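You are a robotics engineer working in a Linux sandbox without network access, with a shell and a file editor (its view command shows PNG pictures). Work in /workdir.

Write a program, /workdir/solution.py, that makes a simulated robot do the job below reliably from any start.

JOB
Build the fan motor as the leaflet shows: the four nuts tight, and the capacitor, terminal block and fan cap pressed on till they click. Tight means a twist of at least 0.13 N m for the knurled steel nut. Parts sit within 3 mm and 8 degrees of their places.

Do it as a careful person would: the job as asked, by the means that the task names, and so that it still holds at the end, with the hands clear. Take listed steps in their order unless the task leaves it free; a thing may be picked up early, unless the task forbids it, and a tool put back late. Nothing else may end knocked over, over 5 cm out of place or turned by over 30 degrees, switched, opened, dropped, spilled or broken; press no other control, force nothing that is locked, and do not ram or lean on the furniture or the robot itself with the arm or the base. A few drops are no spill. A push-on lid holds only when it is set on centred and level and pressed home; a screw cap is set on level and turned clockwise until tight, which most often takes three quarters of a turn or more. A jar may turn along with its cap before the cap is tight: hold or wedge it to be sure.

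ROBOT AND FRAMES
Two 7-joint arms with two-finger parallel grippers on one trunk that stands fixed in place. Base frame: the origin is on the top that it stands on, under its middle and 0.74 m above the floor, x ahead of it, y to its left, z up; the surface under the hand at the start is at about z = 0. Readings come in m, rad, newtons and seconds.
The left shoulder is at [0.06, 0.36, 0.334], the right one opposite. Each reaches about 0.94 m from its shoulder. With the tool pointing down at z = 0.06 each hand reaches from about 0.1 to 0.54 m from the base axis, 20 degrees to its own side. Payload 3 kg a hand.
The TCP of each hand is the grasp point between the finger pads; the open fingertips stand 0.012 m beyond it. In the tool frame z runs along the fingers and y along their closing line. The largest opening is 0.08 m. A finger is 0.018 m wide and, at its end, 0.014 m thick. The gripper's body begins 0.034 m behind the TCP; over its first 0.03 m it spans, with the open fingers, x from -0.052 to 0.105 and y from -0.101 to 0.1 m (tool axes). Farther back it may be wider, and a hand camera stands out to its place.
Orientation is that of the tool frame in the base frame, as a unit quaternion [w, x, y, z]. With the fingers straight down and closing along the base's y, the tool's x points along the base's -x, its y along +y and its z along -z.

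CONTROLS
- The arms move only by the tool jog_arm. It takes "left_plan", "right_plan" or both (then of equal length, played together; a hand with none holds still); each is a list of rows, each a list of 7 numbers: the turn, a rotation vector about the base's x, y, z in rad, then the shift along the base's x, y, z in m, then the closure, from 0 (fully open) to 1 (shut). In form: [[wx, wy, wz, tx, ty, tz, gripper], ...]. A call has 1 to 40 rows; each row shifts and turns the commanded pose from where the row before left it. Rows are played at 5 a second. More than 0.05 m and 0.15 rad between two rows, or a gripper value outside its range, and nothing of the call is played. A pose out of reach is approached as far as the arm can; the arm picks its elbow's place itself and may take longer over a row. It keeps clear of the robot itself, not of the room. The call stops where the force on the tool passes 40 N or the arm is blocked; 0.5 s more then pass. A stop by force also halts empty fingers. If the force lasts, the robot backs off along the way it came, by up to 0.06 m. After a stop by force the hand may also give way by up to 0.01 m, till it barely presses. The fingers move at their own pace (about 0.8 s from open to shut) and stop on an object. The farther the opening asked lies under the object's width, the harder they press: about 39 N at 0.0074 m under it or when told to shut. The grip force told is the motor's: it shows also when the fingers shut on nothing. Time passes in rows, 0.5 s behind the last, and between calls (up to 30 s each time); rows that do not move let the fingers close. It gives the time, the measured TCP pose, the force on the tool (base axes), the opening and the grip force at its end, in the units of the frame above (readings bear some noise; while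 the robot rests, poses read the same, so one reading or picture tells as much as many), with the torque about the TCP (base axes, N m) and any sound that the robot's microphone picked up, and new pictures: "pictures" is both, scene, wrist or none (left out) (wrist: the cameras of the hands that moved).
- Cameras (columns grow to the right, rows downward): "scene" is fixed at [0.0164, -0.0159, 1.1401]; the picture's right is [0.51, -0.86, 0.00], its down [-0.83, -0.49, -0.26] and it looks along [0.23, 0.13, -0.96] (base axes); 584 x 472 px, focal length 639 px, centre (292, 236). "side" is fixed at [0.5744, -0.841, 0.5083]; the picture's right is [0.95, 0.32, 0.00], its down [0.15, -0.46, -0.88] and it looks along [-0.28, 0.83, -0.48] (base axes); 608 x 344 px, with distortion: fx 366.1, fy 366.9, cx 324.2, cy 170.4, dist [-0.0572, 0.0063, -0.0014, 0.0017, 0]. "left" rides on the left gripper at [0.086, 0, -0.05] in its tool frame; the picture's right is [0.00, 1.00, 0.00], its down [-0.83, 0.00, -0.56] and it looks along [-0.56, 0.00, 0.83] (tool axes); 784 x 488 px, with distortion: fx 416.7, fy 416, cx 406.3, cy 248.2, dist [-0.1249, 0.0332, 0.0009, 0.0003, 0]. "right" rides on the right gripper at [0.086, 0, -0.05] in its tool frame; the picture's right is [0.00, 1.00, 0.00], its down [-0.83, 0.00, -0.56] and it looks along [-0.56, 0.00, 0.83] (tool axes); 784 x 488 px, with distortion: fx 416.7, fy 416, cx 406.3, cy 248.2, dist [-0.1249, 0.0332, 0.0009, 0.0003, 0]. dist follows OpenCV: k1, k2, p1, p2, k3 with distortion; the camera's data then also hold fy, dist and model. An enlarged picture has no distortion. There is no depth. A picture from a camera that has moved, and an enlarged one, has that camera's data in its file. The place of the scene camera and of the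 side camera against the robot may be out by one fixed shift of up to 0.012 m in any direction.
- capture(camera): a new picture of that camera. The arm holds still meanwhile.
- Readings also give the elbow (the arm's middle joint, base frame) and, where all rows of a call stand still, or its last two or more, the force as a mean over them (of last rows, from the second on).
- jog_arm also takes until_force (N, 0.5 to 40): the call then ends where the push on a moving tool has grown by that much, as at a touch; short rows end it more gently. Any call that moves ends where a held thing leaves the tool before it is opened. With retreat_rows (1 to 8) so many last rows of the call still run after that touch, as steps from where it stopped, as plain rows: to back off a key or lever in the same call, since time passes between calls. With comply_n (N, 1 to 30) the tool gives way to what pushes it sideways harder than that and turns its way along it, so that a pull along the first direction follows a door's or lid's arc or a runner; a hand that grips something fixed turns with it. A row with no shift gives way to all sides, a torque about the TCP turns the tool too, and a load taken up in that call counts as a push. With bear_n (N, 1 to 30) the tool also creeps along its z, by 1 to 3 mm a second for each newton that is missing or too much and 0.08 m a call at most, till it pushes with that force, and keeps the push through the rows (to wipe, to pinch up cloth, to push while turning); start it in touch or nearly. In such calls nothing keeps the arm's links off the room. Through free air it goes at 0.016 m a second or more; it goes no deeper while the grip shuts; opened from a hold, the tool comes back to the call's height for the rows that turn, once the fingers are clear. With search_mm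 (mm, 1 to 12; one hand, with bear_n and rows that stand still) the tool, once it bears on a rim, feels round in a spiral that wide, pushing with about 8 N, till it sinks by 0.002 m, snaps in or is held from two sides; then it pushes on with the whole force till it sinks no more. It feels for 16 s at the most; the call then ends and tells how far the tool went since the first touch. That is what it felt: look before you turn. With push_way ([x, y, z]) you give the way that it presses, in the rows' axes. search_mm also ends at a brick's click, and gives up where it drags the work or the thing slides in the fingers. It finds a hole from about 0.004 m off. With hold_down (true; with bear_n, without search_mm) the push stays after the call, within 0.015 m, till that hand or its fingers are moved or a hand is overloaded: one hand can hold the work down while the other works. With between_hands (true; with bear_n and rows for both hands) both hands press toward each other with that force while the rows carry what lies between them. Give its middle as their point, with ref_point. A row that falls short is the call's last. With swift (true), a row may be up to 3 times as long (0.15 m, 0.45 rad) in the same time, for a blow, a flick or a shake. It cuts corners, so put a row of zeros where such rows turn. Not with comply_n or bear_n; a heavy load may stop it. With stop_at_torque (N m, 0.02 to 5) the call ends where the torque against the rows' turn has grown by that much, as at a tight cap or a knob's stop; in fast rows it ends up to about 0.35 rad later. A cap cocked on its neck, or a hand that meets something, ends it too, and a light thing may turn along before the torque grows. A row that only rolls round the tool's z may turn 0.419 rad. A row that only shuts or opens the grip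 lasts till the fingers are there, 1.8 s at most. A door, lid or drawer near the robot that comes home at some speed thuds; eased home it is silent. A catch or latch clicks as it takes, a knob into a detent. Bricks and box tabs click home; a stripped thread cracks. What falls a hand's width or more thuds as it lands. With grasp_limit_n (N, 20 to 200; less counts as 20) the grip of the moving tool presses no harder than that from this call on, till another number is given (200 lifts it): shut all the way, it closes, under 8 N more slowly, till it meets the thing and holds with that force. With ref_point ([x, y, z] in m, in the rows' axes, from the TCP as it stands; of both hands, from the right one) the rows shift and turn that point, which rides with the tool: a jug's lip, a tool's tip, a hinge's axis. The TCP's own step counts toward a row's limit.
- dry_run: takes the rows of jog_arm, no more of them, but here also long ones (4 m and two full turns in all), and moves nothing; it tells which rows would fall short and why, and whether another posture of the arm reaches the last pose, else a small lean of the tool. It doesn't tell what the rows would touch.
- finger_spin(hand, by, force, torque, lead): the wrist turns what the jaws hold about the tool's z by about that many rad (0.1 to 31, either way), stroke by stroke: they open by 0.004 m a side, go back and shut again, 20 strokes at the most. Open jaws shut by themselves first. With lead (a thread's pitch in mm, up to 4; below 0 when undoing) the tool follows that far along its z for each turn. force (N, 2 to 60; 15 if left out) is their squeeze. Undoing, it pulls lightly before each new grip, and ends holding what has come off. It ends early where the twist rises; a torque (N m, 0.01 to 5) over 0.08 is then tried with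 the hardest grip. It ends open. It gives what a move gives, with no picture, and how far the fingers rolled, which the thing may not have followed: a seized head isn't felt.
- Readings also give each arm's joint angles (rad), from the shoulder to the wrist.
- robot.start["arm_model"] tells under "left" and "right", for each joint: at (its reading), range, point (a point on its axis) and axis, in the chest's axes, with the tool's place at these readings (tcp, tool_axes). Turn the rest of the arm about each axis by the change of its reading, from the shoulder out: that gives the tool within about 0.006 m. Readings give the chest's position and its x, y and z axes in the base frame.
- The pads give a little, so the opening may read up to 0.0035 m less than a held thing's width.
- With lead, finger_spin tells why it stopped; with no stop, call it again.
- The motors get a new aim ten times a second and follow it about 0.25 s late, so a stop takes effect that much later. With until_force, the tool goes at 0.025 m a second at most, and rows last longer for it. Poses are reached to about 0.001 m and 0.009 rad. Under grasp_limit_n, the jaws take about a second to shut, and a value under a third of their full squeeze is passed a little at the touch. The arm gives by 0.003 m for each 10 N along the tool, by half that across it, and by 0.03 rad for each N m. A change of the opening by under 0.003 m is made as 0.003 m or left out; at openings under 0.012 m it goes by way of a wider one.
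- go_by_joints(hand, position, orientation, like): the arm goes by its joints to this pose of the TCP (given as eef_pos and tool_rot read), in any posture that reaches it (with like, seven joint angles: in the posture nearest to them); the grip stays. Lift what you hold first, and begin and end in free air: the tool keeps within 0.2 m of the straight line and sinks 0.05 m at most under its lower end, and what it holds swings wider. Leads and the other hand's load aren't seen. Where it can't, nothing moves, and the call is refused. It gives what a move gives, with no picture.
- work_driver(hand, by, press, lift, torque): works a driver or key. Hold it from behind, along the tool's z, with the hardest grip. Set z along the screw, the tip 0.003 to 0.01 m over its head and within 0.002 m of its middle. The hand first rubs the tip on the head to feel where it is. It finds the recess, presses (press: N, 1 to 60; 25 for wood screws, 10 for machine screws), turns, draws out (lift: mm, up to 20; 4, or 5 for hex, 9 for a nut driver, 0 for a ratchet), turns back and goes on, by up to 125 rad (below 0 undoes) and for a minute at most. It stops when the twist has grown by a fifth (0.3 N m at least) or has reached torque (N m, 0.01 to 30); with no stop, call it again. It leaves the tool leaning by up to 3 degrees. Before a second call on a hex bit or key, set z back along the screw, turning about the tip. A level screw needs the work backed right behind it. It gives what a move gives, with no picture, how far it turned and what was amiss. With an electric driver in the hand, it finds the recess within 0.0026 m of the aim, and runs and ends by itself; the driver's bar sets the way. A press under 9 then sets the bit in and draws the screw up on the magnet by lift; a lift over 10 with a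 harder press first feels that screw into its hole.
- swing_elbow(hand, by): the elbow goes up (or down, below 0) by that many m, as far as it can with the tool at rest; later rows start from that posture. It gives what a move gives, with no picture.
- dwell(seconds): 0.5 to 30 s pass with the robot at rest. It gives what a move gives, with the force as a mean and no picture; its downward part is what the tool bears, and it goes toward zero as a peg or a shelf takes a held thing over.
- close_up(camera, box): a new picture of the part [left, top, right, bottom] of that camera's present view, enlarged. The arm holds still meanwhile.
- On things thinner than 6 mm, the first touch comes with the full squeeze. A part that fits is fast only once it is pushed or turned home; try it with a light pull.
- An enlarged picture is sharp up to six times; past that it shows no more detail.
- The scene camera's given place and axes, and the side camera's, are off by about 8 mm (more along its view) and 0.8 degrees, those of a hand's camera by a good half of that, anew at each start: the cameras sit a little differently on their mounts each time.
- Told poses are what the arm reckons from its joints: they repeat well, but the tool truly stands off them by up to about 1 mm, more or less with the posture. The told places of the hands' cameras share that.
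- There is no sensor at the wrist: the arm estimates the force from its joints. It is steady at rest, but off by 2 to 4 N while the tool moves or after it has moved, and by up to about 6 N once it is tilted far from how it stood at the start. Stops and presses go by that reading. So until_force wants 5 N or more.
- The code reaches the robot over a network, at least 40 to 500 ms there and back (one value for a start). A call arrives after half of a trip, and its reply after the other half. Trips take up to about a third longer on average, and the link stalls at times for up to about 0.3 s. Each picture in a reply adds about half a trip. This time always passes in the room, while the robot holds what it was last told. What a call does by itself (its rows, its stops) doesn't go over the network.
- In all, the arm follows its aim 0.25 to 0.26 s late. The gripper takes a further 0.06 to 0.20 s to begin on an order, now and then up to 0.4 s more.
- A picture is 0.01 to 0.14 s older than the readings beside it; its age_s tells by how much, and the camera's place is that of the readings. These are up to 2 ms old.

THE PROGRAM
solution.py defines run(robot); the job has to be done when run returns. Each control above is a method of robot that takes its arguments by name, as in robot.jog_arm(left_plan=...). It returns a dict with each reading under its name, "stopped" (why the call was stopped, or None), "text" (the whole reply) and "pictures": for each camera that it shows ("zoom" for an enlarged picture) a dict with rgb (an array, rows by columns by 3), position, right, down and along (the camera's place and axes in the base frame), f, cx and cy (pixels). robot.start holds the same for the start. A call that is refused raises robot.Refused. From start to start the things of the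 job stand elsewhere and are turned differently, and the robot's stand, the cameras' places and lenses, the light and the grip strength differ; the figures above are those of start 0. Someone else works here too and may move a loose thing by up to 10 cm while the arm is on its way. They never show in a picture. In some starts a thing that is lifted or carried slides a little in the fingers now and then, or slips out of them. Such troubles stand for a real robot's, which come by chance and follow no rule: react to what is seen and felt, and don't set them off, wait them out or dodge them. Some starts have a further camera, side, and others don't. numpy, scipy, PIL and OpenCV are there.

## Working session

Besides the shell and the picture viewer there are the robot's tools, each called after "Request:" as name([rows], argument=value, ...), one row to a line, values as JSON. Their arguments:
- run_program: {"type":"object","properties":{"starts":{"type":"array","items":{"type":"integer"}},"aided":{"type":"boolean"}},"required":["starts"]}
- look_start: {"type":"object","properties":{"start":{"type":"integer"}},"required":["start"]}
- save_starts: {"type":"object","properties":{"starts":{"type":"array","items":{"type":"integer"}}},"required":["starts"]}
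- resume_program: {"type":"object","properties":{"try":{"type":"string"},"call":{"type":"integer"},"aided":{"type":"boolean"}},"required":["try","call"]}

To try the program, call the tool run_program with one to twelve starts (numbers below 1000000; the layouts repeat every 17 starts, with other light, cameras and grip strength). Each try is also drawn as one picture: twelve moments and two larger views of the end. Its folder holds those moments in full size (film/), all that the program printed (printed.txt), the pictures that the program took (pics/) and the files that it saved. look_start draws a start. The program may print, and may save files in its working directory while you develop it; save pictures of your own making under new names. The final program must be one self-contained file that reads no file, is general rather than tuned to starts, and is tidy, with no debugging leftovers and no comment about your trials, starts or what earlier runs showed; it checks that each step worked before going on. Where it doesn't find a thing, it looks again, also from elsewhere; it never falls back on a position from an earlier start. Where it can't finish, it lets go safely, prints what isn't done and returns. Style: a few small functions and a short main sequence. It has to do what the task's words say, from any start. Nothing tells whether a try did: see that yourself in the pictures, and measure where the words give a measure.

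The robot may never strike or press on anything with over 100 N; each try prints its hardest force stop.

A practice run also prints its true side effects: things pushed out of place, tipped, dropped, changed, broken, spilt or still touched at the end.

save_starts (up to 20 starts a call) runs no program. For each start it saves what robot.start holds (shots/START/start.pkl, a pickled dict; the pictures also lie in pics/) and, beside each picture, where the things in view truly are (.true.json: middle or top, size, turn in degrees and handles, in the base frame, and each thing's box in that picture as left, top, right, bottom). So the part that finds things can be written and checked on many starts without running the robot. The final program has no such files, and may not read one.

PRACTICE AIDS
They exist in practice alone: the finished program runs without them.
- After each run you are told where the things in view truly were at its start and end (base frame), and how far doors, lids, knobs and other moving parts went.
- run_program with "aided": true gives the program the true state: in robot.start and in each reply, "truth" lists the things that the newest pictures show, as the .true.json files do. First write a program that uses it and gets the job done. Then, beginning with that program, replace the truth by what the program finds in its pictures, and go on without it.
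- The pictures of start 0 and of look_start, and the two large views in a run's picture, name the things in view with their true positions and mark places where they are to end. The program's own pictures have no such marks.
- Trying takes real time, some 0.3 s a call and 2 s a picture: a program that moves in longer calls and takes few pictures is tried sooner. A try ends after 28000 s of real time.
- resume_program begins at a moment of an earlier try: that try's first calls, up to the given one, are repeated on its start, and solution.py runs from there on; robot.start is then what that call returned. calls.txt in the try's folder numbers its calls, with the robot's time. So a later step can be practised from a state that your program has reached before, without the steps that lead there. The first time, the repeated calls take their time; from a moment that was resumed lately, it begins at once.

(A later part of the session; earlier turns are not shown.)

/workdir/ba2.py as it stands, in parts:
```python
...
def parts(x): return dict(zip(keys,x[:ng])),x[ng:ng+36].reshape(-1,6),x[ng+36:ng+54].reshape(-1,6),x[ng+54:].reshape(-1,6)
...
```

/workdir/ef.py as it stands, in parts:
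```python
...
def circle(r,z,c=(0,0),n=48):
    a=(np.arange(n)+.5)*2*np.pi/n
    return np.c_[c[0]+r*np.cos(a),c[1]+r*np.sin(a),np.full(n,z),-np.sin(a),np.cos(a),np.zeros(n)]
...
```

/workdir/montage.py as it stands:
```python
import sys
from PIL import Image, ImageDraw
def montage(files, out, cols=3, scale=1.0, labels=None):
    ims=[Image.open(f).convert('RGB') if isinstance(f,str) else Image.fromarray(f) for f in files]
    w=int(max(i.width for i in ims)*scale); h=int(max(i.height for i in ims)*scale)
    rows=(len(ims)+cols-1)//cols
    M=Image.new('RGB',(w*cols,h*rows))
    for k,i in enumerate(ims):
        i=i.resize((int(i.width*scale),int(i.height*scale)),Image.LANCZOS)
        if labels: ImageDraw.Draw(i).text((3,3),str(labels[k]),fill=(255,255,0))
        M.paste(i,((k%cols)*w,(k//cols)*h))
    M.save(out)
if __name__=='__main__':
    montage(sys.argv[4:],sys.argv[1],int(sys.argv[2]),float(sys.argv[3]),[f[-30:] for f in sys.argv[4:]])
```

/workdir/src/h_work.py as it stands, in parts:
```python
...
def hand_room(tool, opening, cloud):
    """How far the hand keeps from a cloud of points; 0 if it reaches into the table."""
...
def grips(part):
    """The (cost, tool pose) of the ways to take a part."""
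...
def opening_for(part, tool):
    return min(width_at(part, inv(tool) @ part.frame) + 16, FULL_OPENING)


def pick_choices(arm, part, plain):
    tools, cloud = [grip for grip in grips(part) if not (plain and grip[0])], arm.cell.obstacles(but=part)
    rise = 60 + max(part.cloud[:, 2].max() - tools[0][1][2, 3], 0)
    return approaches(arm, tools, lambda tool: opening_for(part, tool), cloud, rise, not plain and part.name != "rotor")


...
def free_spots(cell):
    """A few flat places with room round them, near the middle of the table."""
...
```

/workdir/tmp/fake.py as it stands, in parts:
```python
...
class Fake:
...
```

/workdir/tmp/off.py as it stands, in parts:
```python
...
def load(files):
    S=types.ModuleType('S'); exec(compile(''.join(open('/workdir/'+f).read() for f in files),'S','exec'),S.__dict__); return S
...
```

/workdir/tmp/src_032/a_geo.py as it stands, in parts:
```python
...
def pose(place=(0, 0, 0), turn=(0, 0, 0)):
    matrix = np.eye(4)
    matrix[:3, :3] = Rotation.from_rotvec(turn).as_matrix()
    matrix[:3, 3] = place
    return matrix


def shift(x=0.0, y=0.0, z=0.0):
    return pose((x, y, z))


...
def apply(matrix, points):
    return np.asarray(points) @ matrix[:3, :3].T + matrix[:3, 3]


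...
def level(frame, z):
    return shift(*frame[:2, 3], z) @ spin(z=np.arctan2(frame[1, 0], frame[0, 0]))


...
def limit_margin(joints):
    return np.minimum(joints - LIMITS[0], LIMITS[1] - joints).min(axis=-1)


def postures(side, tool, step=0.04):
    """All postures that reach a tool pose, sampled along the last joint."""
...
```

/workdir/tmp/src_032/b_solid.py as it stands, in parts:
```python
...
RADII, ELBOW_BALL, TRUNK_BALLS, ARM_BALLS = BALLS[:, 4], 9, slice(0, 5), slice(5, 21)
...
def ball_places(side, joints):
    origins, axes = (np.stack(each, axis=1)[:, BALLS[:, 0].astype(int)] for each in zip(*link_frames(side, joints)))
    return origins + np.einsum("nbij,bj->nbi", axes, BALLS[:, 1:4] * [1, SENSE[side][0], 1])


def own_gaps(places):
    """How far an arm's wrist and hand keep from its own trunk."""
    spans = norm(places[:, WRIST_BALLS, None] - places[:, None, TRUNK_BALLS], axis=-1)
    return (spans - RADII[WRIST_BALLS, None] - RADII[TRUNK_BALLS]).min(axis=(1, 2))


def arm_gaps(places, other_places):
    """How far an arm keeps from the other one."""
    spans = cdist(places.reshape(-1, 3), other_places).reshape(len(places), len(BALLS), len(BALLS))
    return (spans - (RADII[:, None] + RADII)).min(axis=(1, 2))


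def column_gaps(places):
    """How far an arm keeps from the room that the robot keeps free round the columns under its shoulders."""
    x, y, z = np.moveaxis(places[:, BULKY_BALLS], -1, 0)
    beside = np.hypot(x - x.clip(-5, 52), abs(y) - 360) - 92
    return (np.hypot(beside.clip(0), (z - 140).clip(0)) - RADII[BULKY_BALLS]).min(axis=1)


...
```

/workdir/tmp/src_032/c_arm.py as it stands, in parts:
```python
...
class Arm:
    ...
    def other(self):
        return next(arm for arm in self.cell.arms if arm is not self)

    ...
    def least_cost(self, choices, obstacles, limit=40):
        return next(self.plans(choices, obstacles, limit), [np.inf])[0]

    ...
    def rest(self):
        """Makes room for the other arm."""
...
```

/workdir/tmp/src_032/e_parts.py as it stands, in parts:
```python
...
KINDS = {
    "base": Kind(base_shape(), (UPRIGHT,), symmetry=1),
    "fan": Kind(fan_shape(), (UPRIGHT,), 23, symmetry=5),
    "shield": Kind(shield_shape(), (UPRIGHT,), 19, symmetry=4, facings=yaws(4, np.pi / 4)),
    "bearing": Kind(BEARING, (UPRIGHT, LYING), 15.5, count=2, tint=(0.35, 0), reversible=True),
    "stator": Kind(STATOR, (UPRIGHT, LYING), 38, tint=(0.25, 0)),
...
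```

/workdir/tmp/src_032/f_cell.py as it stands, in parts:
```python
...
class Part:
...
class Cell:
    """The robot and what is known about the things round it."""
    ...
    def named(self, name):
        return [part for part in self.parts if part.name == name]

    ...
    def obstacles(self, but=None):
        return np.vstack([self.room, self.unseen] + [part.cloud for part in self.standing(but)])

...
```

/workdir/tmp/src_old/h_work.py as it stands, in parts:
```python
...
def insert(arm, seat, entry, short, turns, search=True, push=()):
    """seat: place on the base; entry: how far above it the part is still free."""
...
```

```bash
cd /workdir && cat tmp/off.py | head -40; cat > tmp/pf.py <<'EOF'
import pickle,glob,sys,numpy as np,cv2
tiles=[]
for run in sys.argv[1:]:
    st=pickle.load(open(sorted(glob.glob(f'runs/{run}/state*_0bearing.pkl'))[0],'rb'))
    im=np.full((330,620,3),255,np.uint8); px=lambda p:(int(310-p[1]/2),int(320-p[0]/2))
    for p in st['room'][st['room'][:,2]<120]: cv2.circle(im,px(p),1,(200,200,200),-1)
    for p in st['flat']: cv2.circle(im,px(p),2,(0,160,0),-1)
    for n,f,b in st['parts']: cv2.putText(im,n[:4],px(f[:3,3]),0,0.35,(0,0,255)); cv2.circle(im,px(f[:3,3]),3,(0,0,255),-1)
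    cv2.putText(im,run,(5,12),0,0.45,(0,0,0)); tiles.append(im)
cv2.imwrite('tmp/pf.png',np.vstack([np.hstack(tiles[i:i+2]) for i in range(0,len(tiles),2)]))
EOF
python3 tmp/pf.py 032_start55 032_start57 032_start59 032_start62 032_start51 032_start58
```

```text
import sys,pickle,types,numpy as np,cv2
sys.path.insert(0,'/workdir'); sys.path.insert(0,'/workdir/tmp')
from montage import montage
np.set_printoptions(precision=2,suppress=True,linewidth=170)
def load(files):
    S=types.ModuleType('S'); exec(compile(''.join(open('/workdir/'+f).read() for f in files),'S','exec'),S.__dict__); return S
def pictures(S,log):
    arms={h:types.SimpleNamespace(side=h,mount_error=np.eye(4)) for h in ('left','right')}; out=[]
    for l in log:
        p=S.Picture(l['data'],arms[l['side']],[(l['tool'],S.fingers(l['gap']))]); p.log=l; p.raw=l['data']['rgb']; p.tag=l['tag']; out.append(p)
    return arms,out
def draw(p,pix,s=1,col=(255,255,0),im=None):
    if im is None: im=cv2.resize(p.raw,None,fx=s,fy=s,interpolation=cv2.INTER_CUBIC) if s!=1 else p.raw.copy()
    for u in (pix+0.5)*s-0.5:
        if abs(u).max()<5000: cv2.circle(im,tuple((u*16).astype(int)),14,col,-1,cv2.LINE_AA,4)
    return im
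def vec(S,M): return np.r_[M[:3,3],S.turn_of(M)*1000]
```

View /workdir/tmp/pf.png

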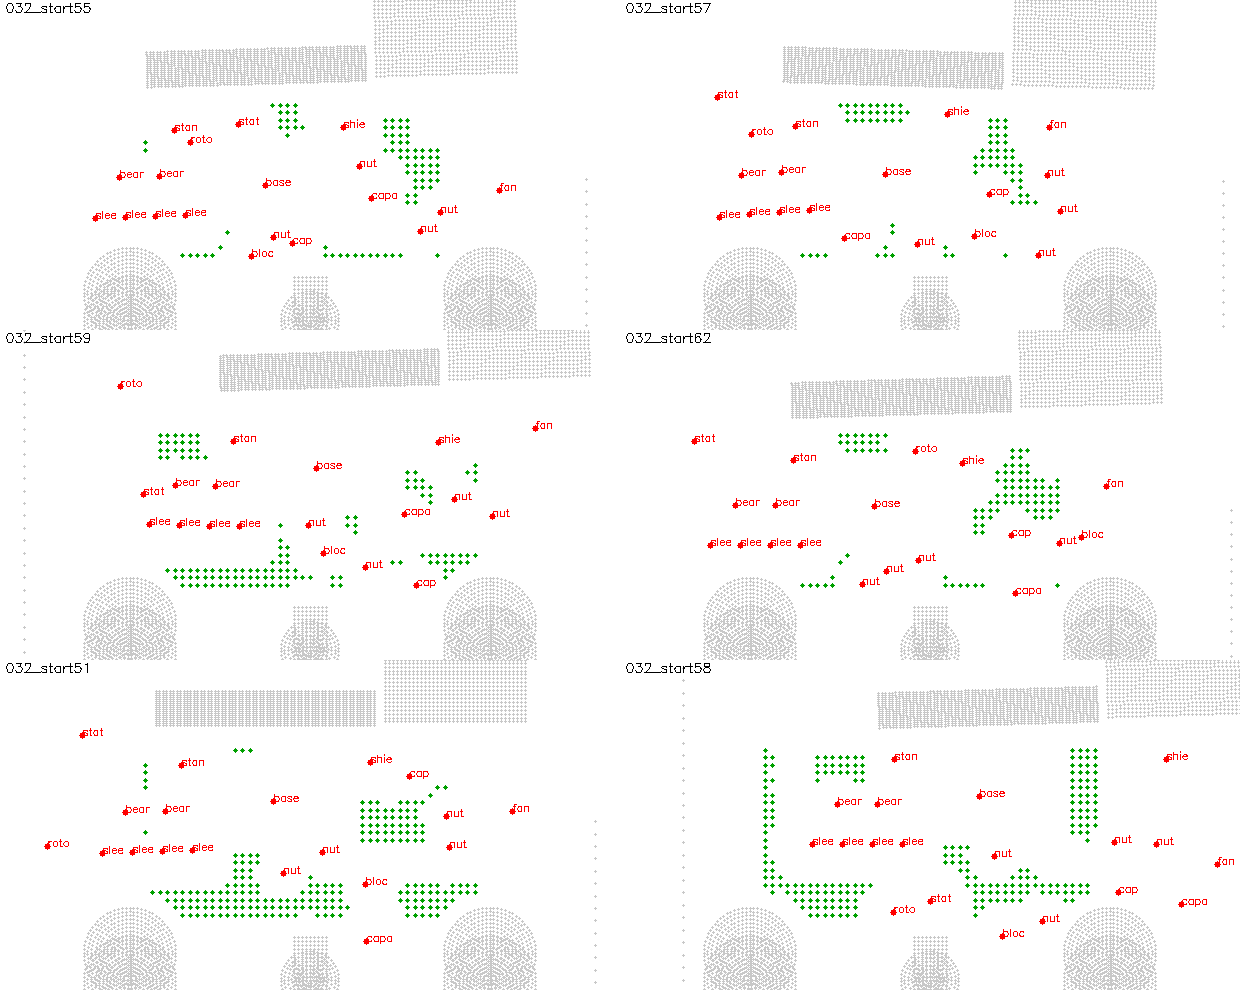

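View /workdir/runs/032_start62/film.png

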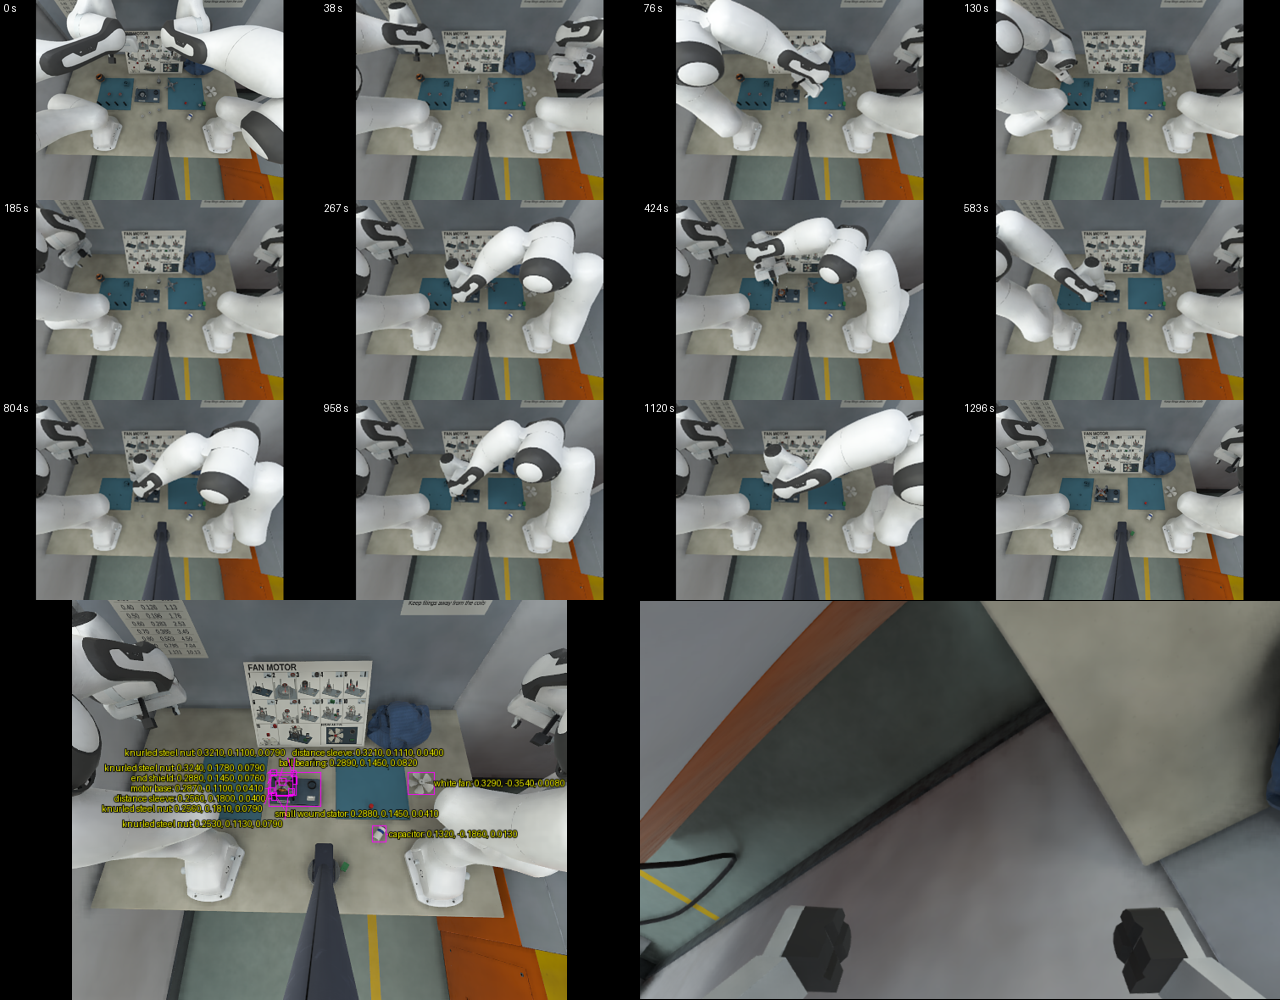

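```bash
cd /workdir && sed -n '/STEP 11/,$p' runs/032_start52/log.txt | cut -c1-220 | awk 'NR<=22 || /While/' ; sed -n '/STEP 11/,$p' runs/032_start52/log.txt | tail -8 | cut -c1-200; cat tmp/g.py tmp/g8.py
```

```text
[405 1143s cpu191 w2378] STEP 11 nut
[407 1161s cpu204 w2404] PICK left nut [ 177.47 -269.7     6.51] top [ 253.39 -234.73  210.  ] tool [ 176.46 -269.77   20.47 2836.85  553.91 -836.18] slant [0. 0. 0.] [ 0.29  0.61  0.94  1.93  0.13  0.84 -1.71]
[408 1161s cpu205 w2406]   see recognise nut fit 0 like 0.71 clear 1.0 [ 179.06 -269.09    1.6    16.83 -151.71 -198.39] ERR[0.1 0.9 1. ]t10 [1.6]
[410 1164s cpu205 w2409]   see refine nut fit 0.47 like 0.64 clear 1.0 [ 177.77 -270.08    0.12   -2.6  -140.41 -199.81] d [-1.21 -0.87 -1.47] ERR[-1.1  0.  -0.4]t10
[412 1169s cpu205 w2414]   see refine nut fit 0.39 like 0.37 clear 1.0 [ 178.81 -269.86    0.79   11.1  -151.74 -198.76] d [0.96 0.13 0.66] ERR[-0.2  0.2  0.2]t10
[413 1171s cpu205 w2416]   gripped nut 16.7 want 17.96 N 41.9 [ 2.9 -0.3  3.3]
[415 1176s cpu205 w2421] SET left
[415 1176s cpu205 w2422] TROUBLE out of the left arm's reach in build advance set_down reach
[416 1178s cpu205 w2424] SET left
[416 1178s cpu206 w2425] TROUBLE out of the left arm's reach in build advance set_down reach
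[417 1180s cpu206 w2427] SET left
[417 1180s cpu207 w2428] TROUBLE out of the left arm's reach in build advance set_down reach
[418 1181s cpu207 w2430] SET left
[418 1181s cpu207 w2430] TROUBLE out of the left arm's reach in build advance set_down reach
[419 1183s cpu207 w2432] SET left
[419 1183s cpu208 w2433] TROUBLE out of the left arm's reach in build advance set_down reach
[420 1185s cpu208 w2435] SET left
[420 1185s cpu209 w2436] TROUBLE out of the left arm's reach in build advance set_down reach
[421 1187s cpu209 w2437] SET left
[421 1187s cpu209 w2438] TROUBLE out of the left arm's reach in build advance set_down reach
[422 1189s cpu209 w2440] SET left
[422 1189s cpu210 w2440] TROUBLE out of the left arm's reach in build advance set_down reach
[432 1208s cpu217 w2466] TROUBLE out of the left arm's reach in build advance set_down reach
[433 1210s cpu217 w2468] SET left
[433 1210s cpu218 w2469] TROUBLE out of the left arm's reach in build advance set_down reach
[434 1212s cpu218 w2471] SET left
[434 1212s cpu218 w2472] TROUBLE out of the left arm's reach in build advance set_down reach
[435 1214s cpu218 w2474] TROUBLE out of the left arm's reach in <module> run run build
[435 1214s cpu218 w2474] SET left
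[435 1214s cpu219 w2475] TROUBLE out of the left arm's reach in run stand_clear set_down reach
import sys,os; sys.path.insert(0,'/workdir/tmp')
from off import *
from fake import Fake
from collections import Counter
S=load(['src/'+f for f in sorted(os.listdir('src'))])
def make(st):
    r=Fake(S,st); F=pickle.load(open(f'tmp/found{st}.pkl','rb')); cell=S.Cell(r); cell.room=F['room']
    cell.parts=[S.Part(n,f) for n,f in F['parts']]; cell.flat=np.array(F['flat']); cell.unseen=np.zeros((0,3))
    for p in cell.parts:
        if p.frame[2,2]>.99: p.stand(S.UP)
    for a in cell.arms: cell.at_work=None; a.rest()
    return r,cell
def why(arm,path,tree):
    first=S.postures(arm.side,path[0],0.02); first=first[S.limit_margin(first)>0.09]
    if not len(first): return 'noIK'
    first=first[np.argsort(arm.strain(first))[:48:2]]; c=arm.clearance(first,tree,True)
    if not (c>10).any(): return 'topclear'
    j=first[c>10]
    for tool in [path[0]]+[t for a,b in zip(path,path[1:]) for t in S.between(a,b,40,.3)]:
        j,ok=S.follow(arm.side,j,tool); lim=S.limit_margin(j)>.03; cl=arm.clearance(j,tree,False)>8
        if not (ok&lim).any(): return 'follow'
        if not (ok&lim&cl).any(): return 'lowclear'
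        j=j[ok&lim&cl]
    return 'ok'
if __name__=='__main__':
  for st in map(int,sys.argv[1:]):
    r,cell=make(st); tree=S.cKDTree(cell.obstacles())
    for p in cell.parts:
        if p.name in('base','stand'): continue
        ch={a.side:S.pick_choices(a,p,False) for a in cell.arms}
        pl={a.side:a.plans(ch[a.side],tree)[:1] for a in cell.arms}
        best=min([x[0][0] for x in pl.values() if x],default=99)
        if best>6: print(st,p.name,p.middle.round(),'%.1f'%best,*[(a.side,len(ch[a.side]),dict(Counter(why(a,c[1],tree) for c in ch[a.side]))) for a in cell.arms],flush=True)
from g import *
st,name=int(sys.argv[1]),sys.argv[2]
r,cell=make(st); 
for a in cell.arms:
  p=min(cell.named(name),key=lambda p:S.norm((p.middle-[60,360*np.sign(p.middle[1]),0])[:2])); cloud=cell.obstacles(p); tree=S.cKDTree(cloud); near=cloud[S.norm(cloud-p.middle,axis=1)<260]; out=[]
  for lean in (-.8,-.7,-.6,-.52,-.45,-.35,.35,.5,.65,.8,.95,1.1):
    for k,f in enumerate(S.yaws(48)):
        t=S.leaning(p.frame@S.shift(z=p.kind.grip)@f@S.DOWN,lean); J=S.postures(a.side,t,.02); J=J[S.limit_margin(J)>.03]
        room=S.hand_room(t,S.opening_for(p,t),near)
        if not len(J) or room<=0: continue
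        P=S.ball_places(a.side,J); G=np.c_[S.arm_gaps(P,a.other.parked)-8,S.own_gaps(P),S.column_gaps(P),(tree.query(P[:,5:21])[0]-S.RADII[5:21]).min(1)]; i=G.min(1).argmax()
        out.append((G[i].min(),lean,t[:3,2],G[i].round(),round(room,1),J[i]))
  print(a.side)
  for o in sorted(out,key=lambda o:-o[0])[:9]: print(*o[1:])
```

```bash
cd /workdir && ls runs/032_start52 | grep state | tr '\n' ' '; echo; ls runs/032_start59 | grep state | tr '\n' ' '; echo; diff -rq src tmp/src_032; sed -n '/STEP 9/,/STEP 11/p' runs/032_start52/log.txt | grep "PICK\|SET\|set down\|TROUBLE\|FIND\|INSTALL\|recognise\|cand" | cut -c1-200
```

```text
state055_0bearing.pkl state083_1stator.pkl state105_2rotor.pkl state125_3sleeve.pkl state147_4sleeve.pkl state170_5sleeve.pkl state192_6sleeve.pkl state234_7shield.pkl state258_8bearing.pkl state310_9nut.pkl state343_10nut.pkl state405_11nut.pkl 
state054_0bearing.pkl state080_1stator.pkl state108_2rotor.pkl state128_3sleeve.pkl state150_4sleeve.pkl state170_5sleeve.pkl state192_6sleeve.pkl state217_7shield.pkl state237_8bearing.pkl state263_9nut.pkl state296_10nut.pkl state327_11nut.pkl state360_12nut.pkl state410_13block.pkl 
[311 745s cpu133 w1574] PICK right nut [ 309.18 -113.86   15.21] top [ 304.79 -112.86  210.  ] tool [ 308.82 -113.78   26.2  -903.51 2978.47  -25.82] slant [0. 0. 0.] [ 0.79 -0.42  0.01  2.87 -0.03  0
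[312 745s cpu134 w1578]   see recognise nut fit 0 like 0.73 clear 1.0 [ 308.22 -114.73    7.19   -4.34  -12.77  -99.57] ERR[0.1 0.3 0.7]t0 [1.51, 1.4, 1.46, 0.61, 0.55, 0.54, 0.51, 0.8, 0.7, 0.92, 1.1
[319 761s cpu134 w1603] INSTALL right nut (-69, -34, 73)
[349 939s cpu158 w2053] PICK left nut [ 215.   -309.81   11.86] top [ 244.02 -279.41  210.  ] tool [ 211.91 -312.76   25.24 2735.44 1131.07 -486.97] slant [0. 0. 0.] [ 0.35  0.69  0.99  1.87 -0.35  0.
[350 939s cpu158 w2055]   see recognise nut fit 0 like 0.78 clear 1.0 [ 215.24 -309.53    6.42   -4.52    6.35   99.91] ERR[ 0.3  0.5 -0.1]t0 [1.68]
[352 943s cpu158 w2059] TROUBLE the nut is not where it was in advance take_part pick refine
[356 975s cpu181 w2105] PICK left nut [ 215.28 -309.5    12.92] top [ 298.47 -292.45  210.  ] tool [ 214.73 -309.56   26.91 2926.31  286.59 -915.79] slant [0. 0. 0.] [ 0.52  0.84  0.78  1.44  0.04  1.
[357 975s cpu183 w2109]   see recognise nut fit 0 like 0.01 clear 1.0 [ 215.24 -309.53    6.42   -4.52    6.35   99.91] ERR[ 37.3 -39.5   5.9]t10 [0.15, 0.2, 0.15, 0.13, 0.15, 0.15, 0.12, 0.09, 0.12, 
[357 975s cpu183 w2109] TROUBLE the nut is gone from its place in build advance take_part pick
[360 981s cpu183 w2114] FIND nut [ 215.28 -309.5    12.92]
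[362 985s cpu183 w2120]   cand nut 0.74@[ 262. -295.   10.]
[368 996s cpu183 w2131]   see recognise nut fit 0 like 0.76 clear 1.0 [ 263.66 -294.45    6.82   -6.62   -6.13   99.83] ERR[0.6 0.6 0.3]t0 [1.61]
[373 1011s cpu187 w2147] PICK left nut [ 263.62 -294.41   13.32] top [ 262.73 -293.54  210.  ] tool [ 263.54 -294.34   24.32 2894.79 1199.06    5.56] slant [0. 0. 0.] [ 0.41  0.96  1.19  1.57 -0.94  1
[374 1011s cpu187 w2149]   see recognise nut fit 0 like 0.75 clear 1.0 [ 263.35 -294.14    6.78  -13.42    1.15 -100.21] ERR[0.4 0.9 0.3]t0 [1.63]
[381 1026s cpu188 w2168] INSTALL left nut (-1, 34, 73)
```

```bash
cd /workdir && cat > tmp/st.py <<'EOF'
"""a cell as saved at the start of a step of a run"""
import sys,os,glob; sys.path.insert(0,'/workdir/tmp')
from off import *
from fake import Fake
S=load(['src/'+f for f in sorted(os.listdir('src'))])
def cell_at(run,step):
    files=sorted(glob.glob(f'/workdir/runs/{run}/state*.pkl')); first=pickle.load(open(files[0],'rb')); st=pickle.load(open(files[step],'rb'))
    r=Fake(S,int(run.split('start')[1])%17); cell=S.Cell(r); cell.room=first['room'].astype(float); cell.flat=st['flat']
    cell.unseen=np.vstack([S.apply(S.level(f,0),S.PEG) for n,f,b in first['parts'] if S.KINDS[n].reversible])
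    for k,f,b in st['parts']: p=S.Part(k,f); p.built=b; cell.parts.append(p)
    for a in cell.arms: cell.at_work=None; a.rest()
    return r,cell
EOF
cat > tmp/s1.py <<'EOF'
from st import *
import time
r,cell=cell_at('032_start59',13)
p=cell.named('block')[0]; p.frame=S.pose((136.3,-55.11,1.4),(0,0,-2.088)); tree=S.cKDTree(cell.obstacles())
for arm in cell.arms:
    for cost,tool in S.grips(p):
        J=S.postures(arm.side,tool,.02); J=J[S.limit_margin(J)>.03]
        room=S.hand_room(tool,S.opening_for(p,tool),cell.obstacles(p))
        if not len(J): continue
        P=S.ball_places(arm.side,J); G=np.c_[S.arm_gaps(P,arm.other.parked)-8,S.own_gaps(P),S.column_gaps(P),(tree.query(P[:,5:21])[0]-S.RADII[5:21]).min(1)]; i=G.min(1).argmax()
        if cost<3.3: print(arm.side,'%.1f'%cost,tool[:3,0],tool[:3,2],'room %.1f'%room,G[i].round())
r,cell=cell_at('032_start52',11)
print(S.free_spots(cell))
EOF
OMP_NUM_THREADS=1 python3 tmp/s1.py
```

```text
left 0.0 [ 0.49  0.87 -0.  ] [-0. -0. -1.] room -21.6 [ 67. 283. 110.  24.]
left 0.0 [-0.49 -0.87 -0.  ] [ 0.  0. -1.] room -21.6 [150. 146. 117.  24.]
left 2.9 [0.48 0.85 0.2 ] [ 0.1   0.17 -0.98] room -22.9 [117. 148. 155.  25.]
left 2.9 [ 0.48  0.85 -0.2 ] [-0.1  -0.17 -0.98] room -23.2 [ 77. 258. 135.  28.]
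left 3.2 [0.46 0.82 0.34] [ 0.17  0.3  -0.94] room -20.8 [ 91. 154. 128.  30.]
left 3.2 [ 0.46  0.82 -0.34] [-0.17 -0.3  -0.94] room -25.3 [204. 138. 125.  34.]
left 2.9 [-0.48 -0.85  0.2 ] [-0.1  -0.17 -0.98] room -23.2 [ 90. 264. 125.  28.]
left 2.9 [-0.48 -0.85 -0.2 ] [ 0.1   0.17 -0.98] room -22.9 [117. 151. 113.  25.]
left 3.2 [-0.46 -0.82  0.34] [-0.17 -0.3  -0.94] room -25.3 [164. 140. 124.  34.]
left 3.2 [-0.46 -0.82 -0.34] [ 0.17  0.3  -0.94] room -20.8 [ 91. 155. 106.  30.]
right 0.0 [ 0.49  0.87 -0.  ] [-0. -0. -1.] room -21.6 [237. 112. 111.  24.]
right 0.0 [-0.49 -0.87 -0.  ] [ 0.  0. -1.] room -21.6 [237. 111. 110.  24.]
right 2.9 [0.48 0.85 0.2 ] [ 0.1   0.17 -0.98] room -22.9 [269.  59.  51.  25.]
right 2.9 [ 0.48  0.85 -0.2 ] [-0.1  -0.17 -0.98] room -23.2 [208. 147. 147.  28.]
right 3.2 [0.46 0.82 0.34] [ 0.17  0.3  -0.94] room -20.8 [281.  59.  66.  30.]
right 3.2 [ 0.46  0.82 -0.34] [-0.17 -0.3  -0.94] room -25.3 [187.  99. 170.  34.]
right 2.9 [-0.48 -0.85  0.2 ] [-0.1  -0.17 -0.98] room -23.2 [208. 143. 125.  28.]
right 2.9 [-0.48 -0.85 -0.2 ] [ 0.1   0.17 -0.98] room -22.9 [269.  64.  55.  25.]
right 3.2 [-0.46 -0.82  0.34] [-0.17 -0.3  -0.94] room -25.3 [187.  89. 139.  34.]
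right 3.2 [-0.46 -0.82 -0.34] [ 0.17  0.3  -0.94] room -20.8 [293.  46.  36.  30.]
[array([190, -30,   3]), array([130, 120,   3]), array([ 355, -240,    3]), array([190,  60,   3])]
```

```bash
cd /workdir && cat > tmp/s2.py <<'EOF'
from st import *
import time
r,cell=cell_at('032_start62',13)
cell.parts=[p for p in cell.parts if p.built]; half=int(sys.argv[1])
tree=S.cKDTree(cell.obstacles())
for x in list(range(-40,190,25))[half::2]:
    row=''
    for y in range(0,-620,-25):
        if tree.query([x,y,8])[0]<10 or np.hypot(x,y)<58 or np.hypot(x-np.clip(x,-5,52),y+360)<92: row+='  #'; continue
        p=S.Part('nut',S.shift(x,y,0)); best=99
        for plain in (True,False):
            for arm in cell.arms[::-1]:
                if best==99: best=min(best,arm.least_cost(S.pick_choices(arm,p,plain),tree))
        row+='  -' if best>50 else '%3d'%best
    print('%4d'%x,row,flush=True)
EOF
export OMP_NUM_THREADS=1; timeout 560 python3 tmp/s2.py 0 > /tmp/a.txt & timeout 560 python3 tmp/s2.py 1 > /tmp/b.txt; wait; python3 -c "print('    ',''.join('%3d'%(y/10) for y in range(0,620,25)))"; sort -n /tmp/a.txt /tmp/b.txt
grep -h -B1 -A9 "slipped out" runs/0[23]*/log.txt | grep "slipped\|FIND\|see recognise" | cut -c1-150 | head -60
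```

```text
       0  2  5  7 10 12 15 17 20 22 25 27 30 32 35 37 40 42 45 47 50 52 55 57 60
 -40   #  #  #  6  6  4  3  4 10  5 12  #  #  #  #  #  #  #  #  -  -  -  -  -  #
 -15   #  #  #  9  7  6  3  2 12  5  -  #  #  #  #  #  #  #  #  -  -  -  -  -  #
  10   #  #  #  -  7  6  8  2  7  7  -  #  #  #  #  #  #  #  #  -  -  -  -  -  #
  35   #  #  #  8  6  7  5  3  6  6  -  #  #  #  #  #  #  #  #  -  -  -  -  -  #
  60   #  #  7  7  5  2  5  5  5  5  -  #  #  #  #  #  #  #  #  -  -  -  -  -  #
  85   -  -  7  6  4  4  5  5  5  5 13  #  #  #  #  #  #  #  #  -  -  -  -  -  #
 110   5  5  5 11  4  4  4  5  5  5  7  -  #  #  #  #  #  #  -  -  -  -  -  -  #
 135   4  4  2  1  4  4  4  5  5  5  5 10  -  #  #  #  #  -  9 10  -  -  -  -  #
 160   0  1  1  0  4  4  4  4  5  5  5  5  8 15  -  - 13  7  5  5  8  -  -  -  #
 185   0  0  1  1  4  4  4  4  5  5  5  5  5  5  5  5  5  5  5  5  5 11 10  -  #
[572 1866s cpu277 w5512] TROUBLE a part slipped out of the fingers in set_down reach travel _cmd command
[574 1869s cpu277 w5517] FIND cap [ 192.69 -131.66  181.  ]
[579 1884s cpu287 w5556]   see recognise cap fit 0.33 like 0.6 clear 1.0 [ 207.78 -105.3     9.35    1.51  -22.84    0.24] ERR[-170.4  -40.3  -20.7]t2
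[586 1904s cpu296 w5600]   see recognise cap fit 0.5 like 0.58 clear 1.0 [ 209.69 -106.93    9.78  -24.11 -433.3    -5.58] ERR[-171.2  -41.8  -20.9]t2
[184 445s cpu107 w1214] TROUBLE a part slipped out of the fingers in move slide jog _cmd command
[187 450s cpu107 w1220] FIND sleeve [299.21 338.07 178.87]
[194 461s cpu108 w1239]   see recognise sleeve fit 0 like 0.67 clear 1.0 [ 295.81  342.88   13.8   -11.08 -175.04   -1.03] ERR[3.9 0.2 7.4]t0 [1.1, 1.
[203 478s cpu111 w1265]   see recognise sleeve fit 0 like 0.78 clear 1.0 [289.33 342.91  12.98   9.11  25.96  -0.15] ERR[ 3.1 -0.3  7. ]t0 [1.08, 1.33
[91 187s cpu64 w596] TROUBLE a part slipped out of the fingers in withdraw slide jog _cmd command
[94 191s cpu64 w602] FIND stator [429.64 371.88  97.09]
[98 195s cpu65 w617]   see recognise stator fit 0 like 0.6 clear 1.0 [429.76 372.75   5.91   3.37  13.05 200.  ] ERR[ 0.1 -0.3 -0.1]t0 [np.float64(1.4
[101 204s cpu67 w639]   see recognise stator fit 0 like 0.75 clear 1.0 [430.79 372.57   5.44  -2.02 -20.9  199.97] ERR[ 0.3 -0.4 -0.6]t0 [np.float64(1
[436 1016s cpu206 w2736] TROUBLE a part slipped out of the fingers in set_down reach travel _cmd command
[439 1020s cpu206 w2740] FIND nut [217.86 -78.75 196.28]
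[444 1028s cpu206 w2756]   see recognise nut fit 0 like -0.01 clear 1.0 [199.97 -83.38   2.26  -4.32  18.74   0.  ] ERR[-6.9 -2.4 -0.2]t49 [0.52, 0.59
[452 1042s cpu208 w2780]   see recognise nut fit 0 like 0.37 clear 1.0 [  422.19   -77.91     9.58  1414.94  1413.32 -1060.8 ] ERR[  98.2 -141.1  -71.
[454 1047s cpu211 w2791]   see recognise nut fit 0 like 0.35 clear 1.0 [  413.25   -76.96     1.54  1039.12  1426.37 -1442.39] ERR[  89.2 -140.5  -77.
[312 648s cpu175 w1791] TROUBLE a part slipped out of the fingers in install reach travel _cmd command
[315 652s cpu175 w1796] FIND bearing [381.72 -98.8  205.06]
[320 662s cpu178 w1815]   see recognise bearing fit 0 like 0.97 clear 1.0 [ 384.5  -107.91    4.1    -0.96    2.01   -0.  ] ERR[-0.5 -0.9 -2.4]t0 [1.9
[458 1051s cpu220 w2748] TROUBLE a part slipped out of the fingers in move slide jog _cmd command
[462 1058s cpu220 w2756] FIND nut [ 126.6  -104.37   44.07]
[468 1066s cpu221 w2771]   see recognise nut fit 0 like 0.74 clear 1.0 [ 126.44 -104.48   -1.35   -2.     -4.6   200.02] ERR[-0.6 -0.5 -1.9]t0 [1.67, 
[473 1078s cpu225 w2789]   see recognise nut fit 0 like 0.72 clear 1.0 [ 126.39 -104.31   -1.55    2.52   -0.74  200.03] ERR[-0.6 -0.3 -2.1]t0 [1.61, 
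[567 1538s cpu209 w3605] TROUBLE a part slipped out of the fingers in move slide jog _cmd command
[571 1546s cpu209 w3612] FIND capacitor [ 125.64 -134.17   66.72]
[577 1561s cpu214 w3637]   see recognise capacitor fit 0 like 0.75 clear 1.0 [ 124.89 -133.2     1.76    0.67   10.39  199.91] ERR[-0.9 -0.2  1.3]t0 [
[607 1440s cpu208 w3490] TROUBLE a part slipped out of the fingers in install reach travel _cmd command
[610 1444s cpu208 w3494] FIND capacitor [324.12   1.   188.16]
[617 1458s cpu214 w3517]   see recognise capacitor fit 0 like 0.83 clear 1.0 [  301.08  -205.08    18.82 -1181.03  1216.34  1192.67] ERR[-0.2  2.4  0.
[282 525s cpu163 w1484] TROUBLE a part slipped out of the fingers in move slide jog _cmd command
[286 532s cpu164 w1491] FIND shield [ 438.54 -223.99   55.69]
[291 541s cpu165 w1508]   see recognise shield fit 0 like 0.77 clear 1.0 [ 437.24 -223.07    8.12    2.68    1.53  763.78] ERR[ 0.3 -0.1  1.6]t0 [1.69
[477 1238s cpu175 w2491] TROUBLE a part slipped out of the fingers in move slide jog _cmd command
[480 1244s cpu175 w2495] FIND block [131.62 -39.73  70.14]
[485 1253s cpu176 w2506]   see recognise block fit 0 like 0.72 clear 1.0 [   90.12   -37.85     8.78   816.38 -1714.62 -1666.79]  [np.float64(1.53), n
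[175 359s cpu75 w764] TROUBLE a part slipped out of the fingers in move slide jog _cmd command
[179 365s cpu75 w770] FIND sleeve [269.32 174.01  76.32]
[185 371s cpu75 w784]   see recognise sleeve fit 0 like 0.87 clear 1.0 [270.96 175.66   4.67  -5.35   3.75 199.92] ERR[ 1.1  0.8 -1.3]t0 [1.83]
[188 382s cpu80 w804]   see recognise sleeve fit 0 like 0.85 clear 1.0 [270.52 174.25   5.29   1.44  -2.39  -0.05] ERR[ 0.5 -0.8 -0.7]t0 [1.73]
[676 1548s cpu183 w2839] TROUBLE a part slipped out of the fingers in travel travel travel _cmd command
[679 1552s cpu183 w2841] FIND fan [ 305.46 -586.45  207.81]
[684 1558s cpu183 w2846]   see recognise fan fit 0 like 0.83 clear 1.0 [ 305.63 -589.22    1.14   -1.36   -4.05  168.62] ERR[-1.4 -0.2  1.1]t0 [1.79]
[686 1561s cpu184 w2850]   see recognise fan fit 0 like 0.84 clear 1.0 [ 305.34 -589.09    0.94   -1.52   -3.55  169.57] ERR[-1.7 -0.1  0.9]t0 [1.79]
[737 1663s cpu198 w2941] TROUBLE a part slipped out of the fingers in move slide jog _cmd command
[740 1668s cpu198 w2944] FIND cap [205.15 -81.07  83.49]
[746 1676s cpu199 w2952]   see recognise cap fit 0 like 0.67 clear 1.0 [  205.31   -79.54     7.35 -1760.9    736.12  1752.79] ERR[-181.6   86.4  -29.
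[751 1689s cpu201 w2962]   see recognise cap fit 0 like 0.74 clear 1.0 [  205.24   -79.55     7.29 -1750.2    729.72  1763.02] ERR[-181.7   86.4  -29.
[341 693s cpu125 w1585] TROUBLE a part slipped out of the fingers in move slide jog _cmd command
[345 699s cpu126 w1592] FIND nut [254.08  79.27  38.39]
[350 705s cpu129 w1606]   see recognise nut fit 0 like 0.48 clear 1.0 [  255.3     89.44    10.08 -1161.08  1256.84  1144.23] ERR[-0.2 -0.1  1. ]t90 [
[357 722s cpu133 w1630]   see recognise nut fit 0 like 0.7 clear 1.0 [ 268.31 -307.42    5.85   -6.18   11.23  199.89] ERR[ 1.4  0.6 -0.7]t0 [1.59]
[463 1185s cpu188 w2486] TROUBLE a part slipped out of the fingers in move slide jog _cmd command
[466 1190s cpu188 w2489] FIND block [165.66 -29.41 112.61]
[476 1210s cpu192 w2513]   see recognise block fit 0 like 0.62 clear 1.0 [  25.03  -57.88    7.64 1525.79 -420.48 -425.99]  [np.float64(1.46), 1.45, 1
```

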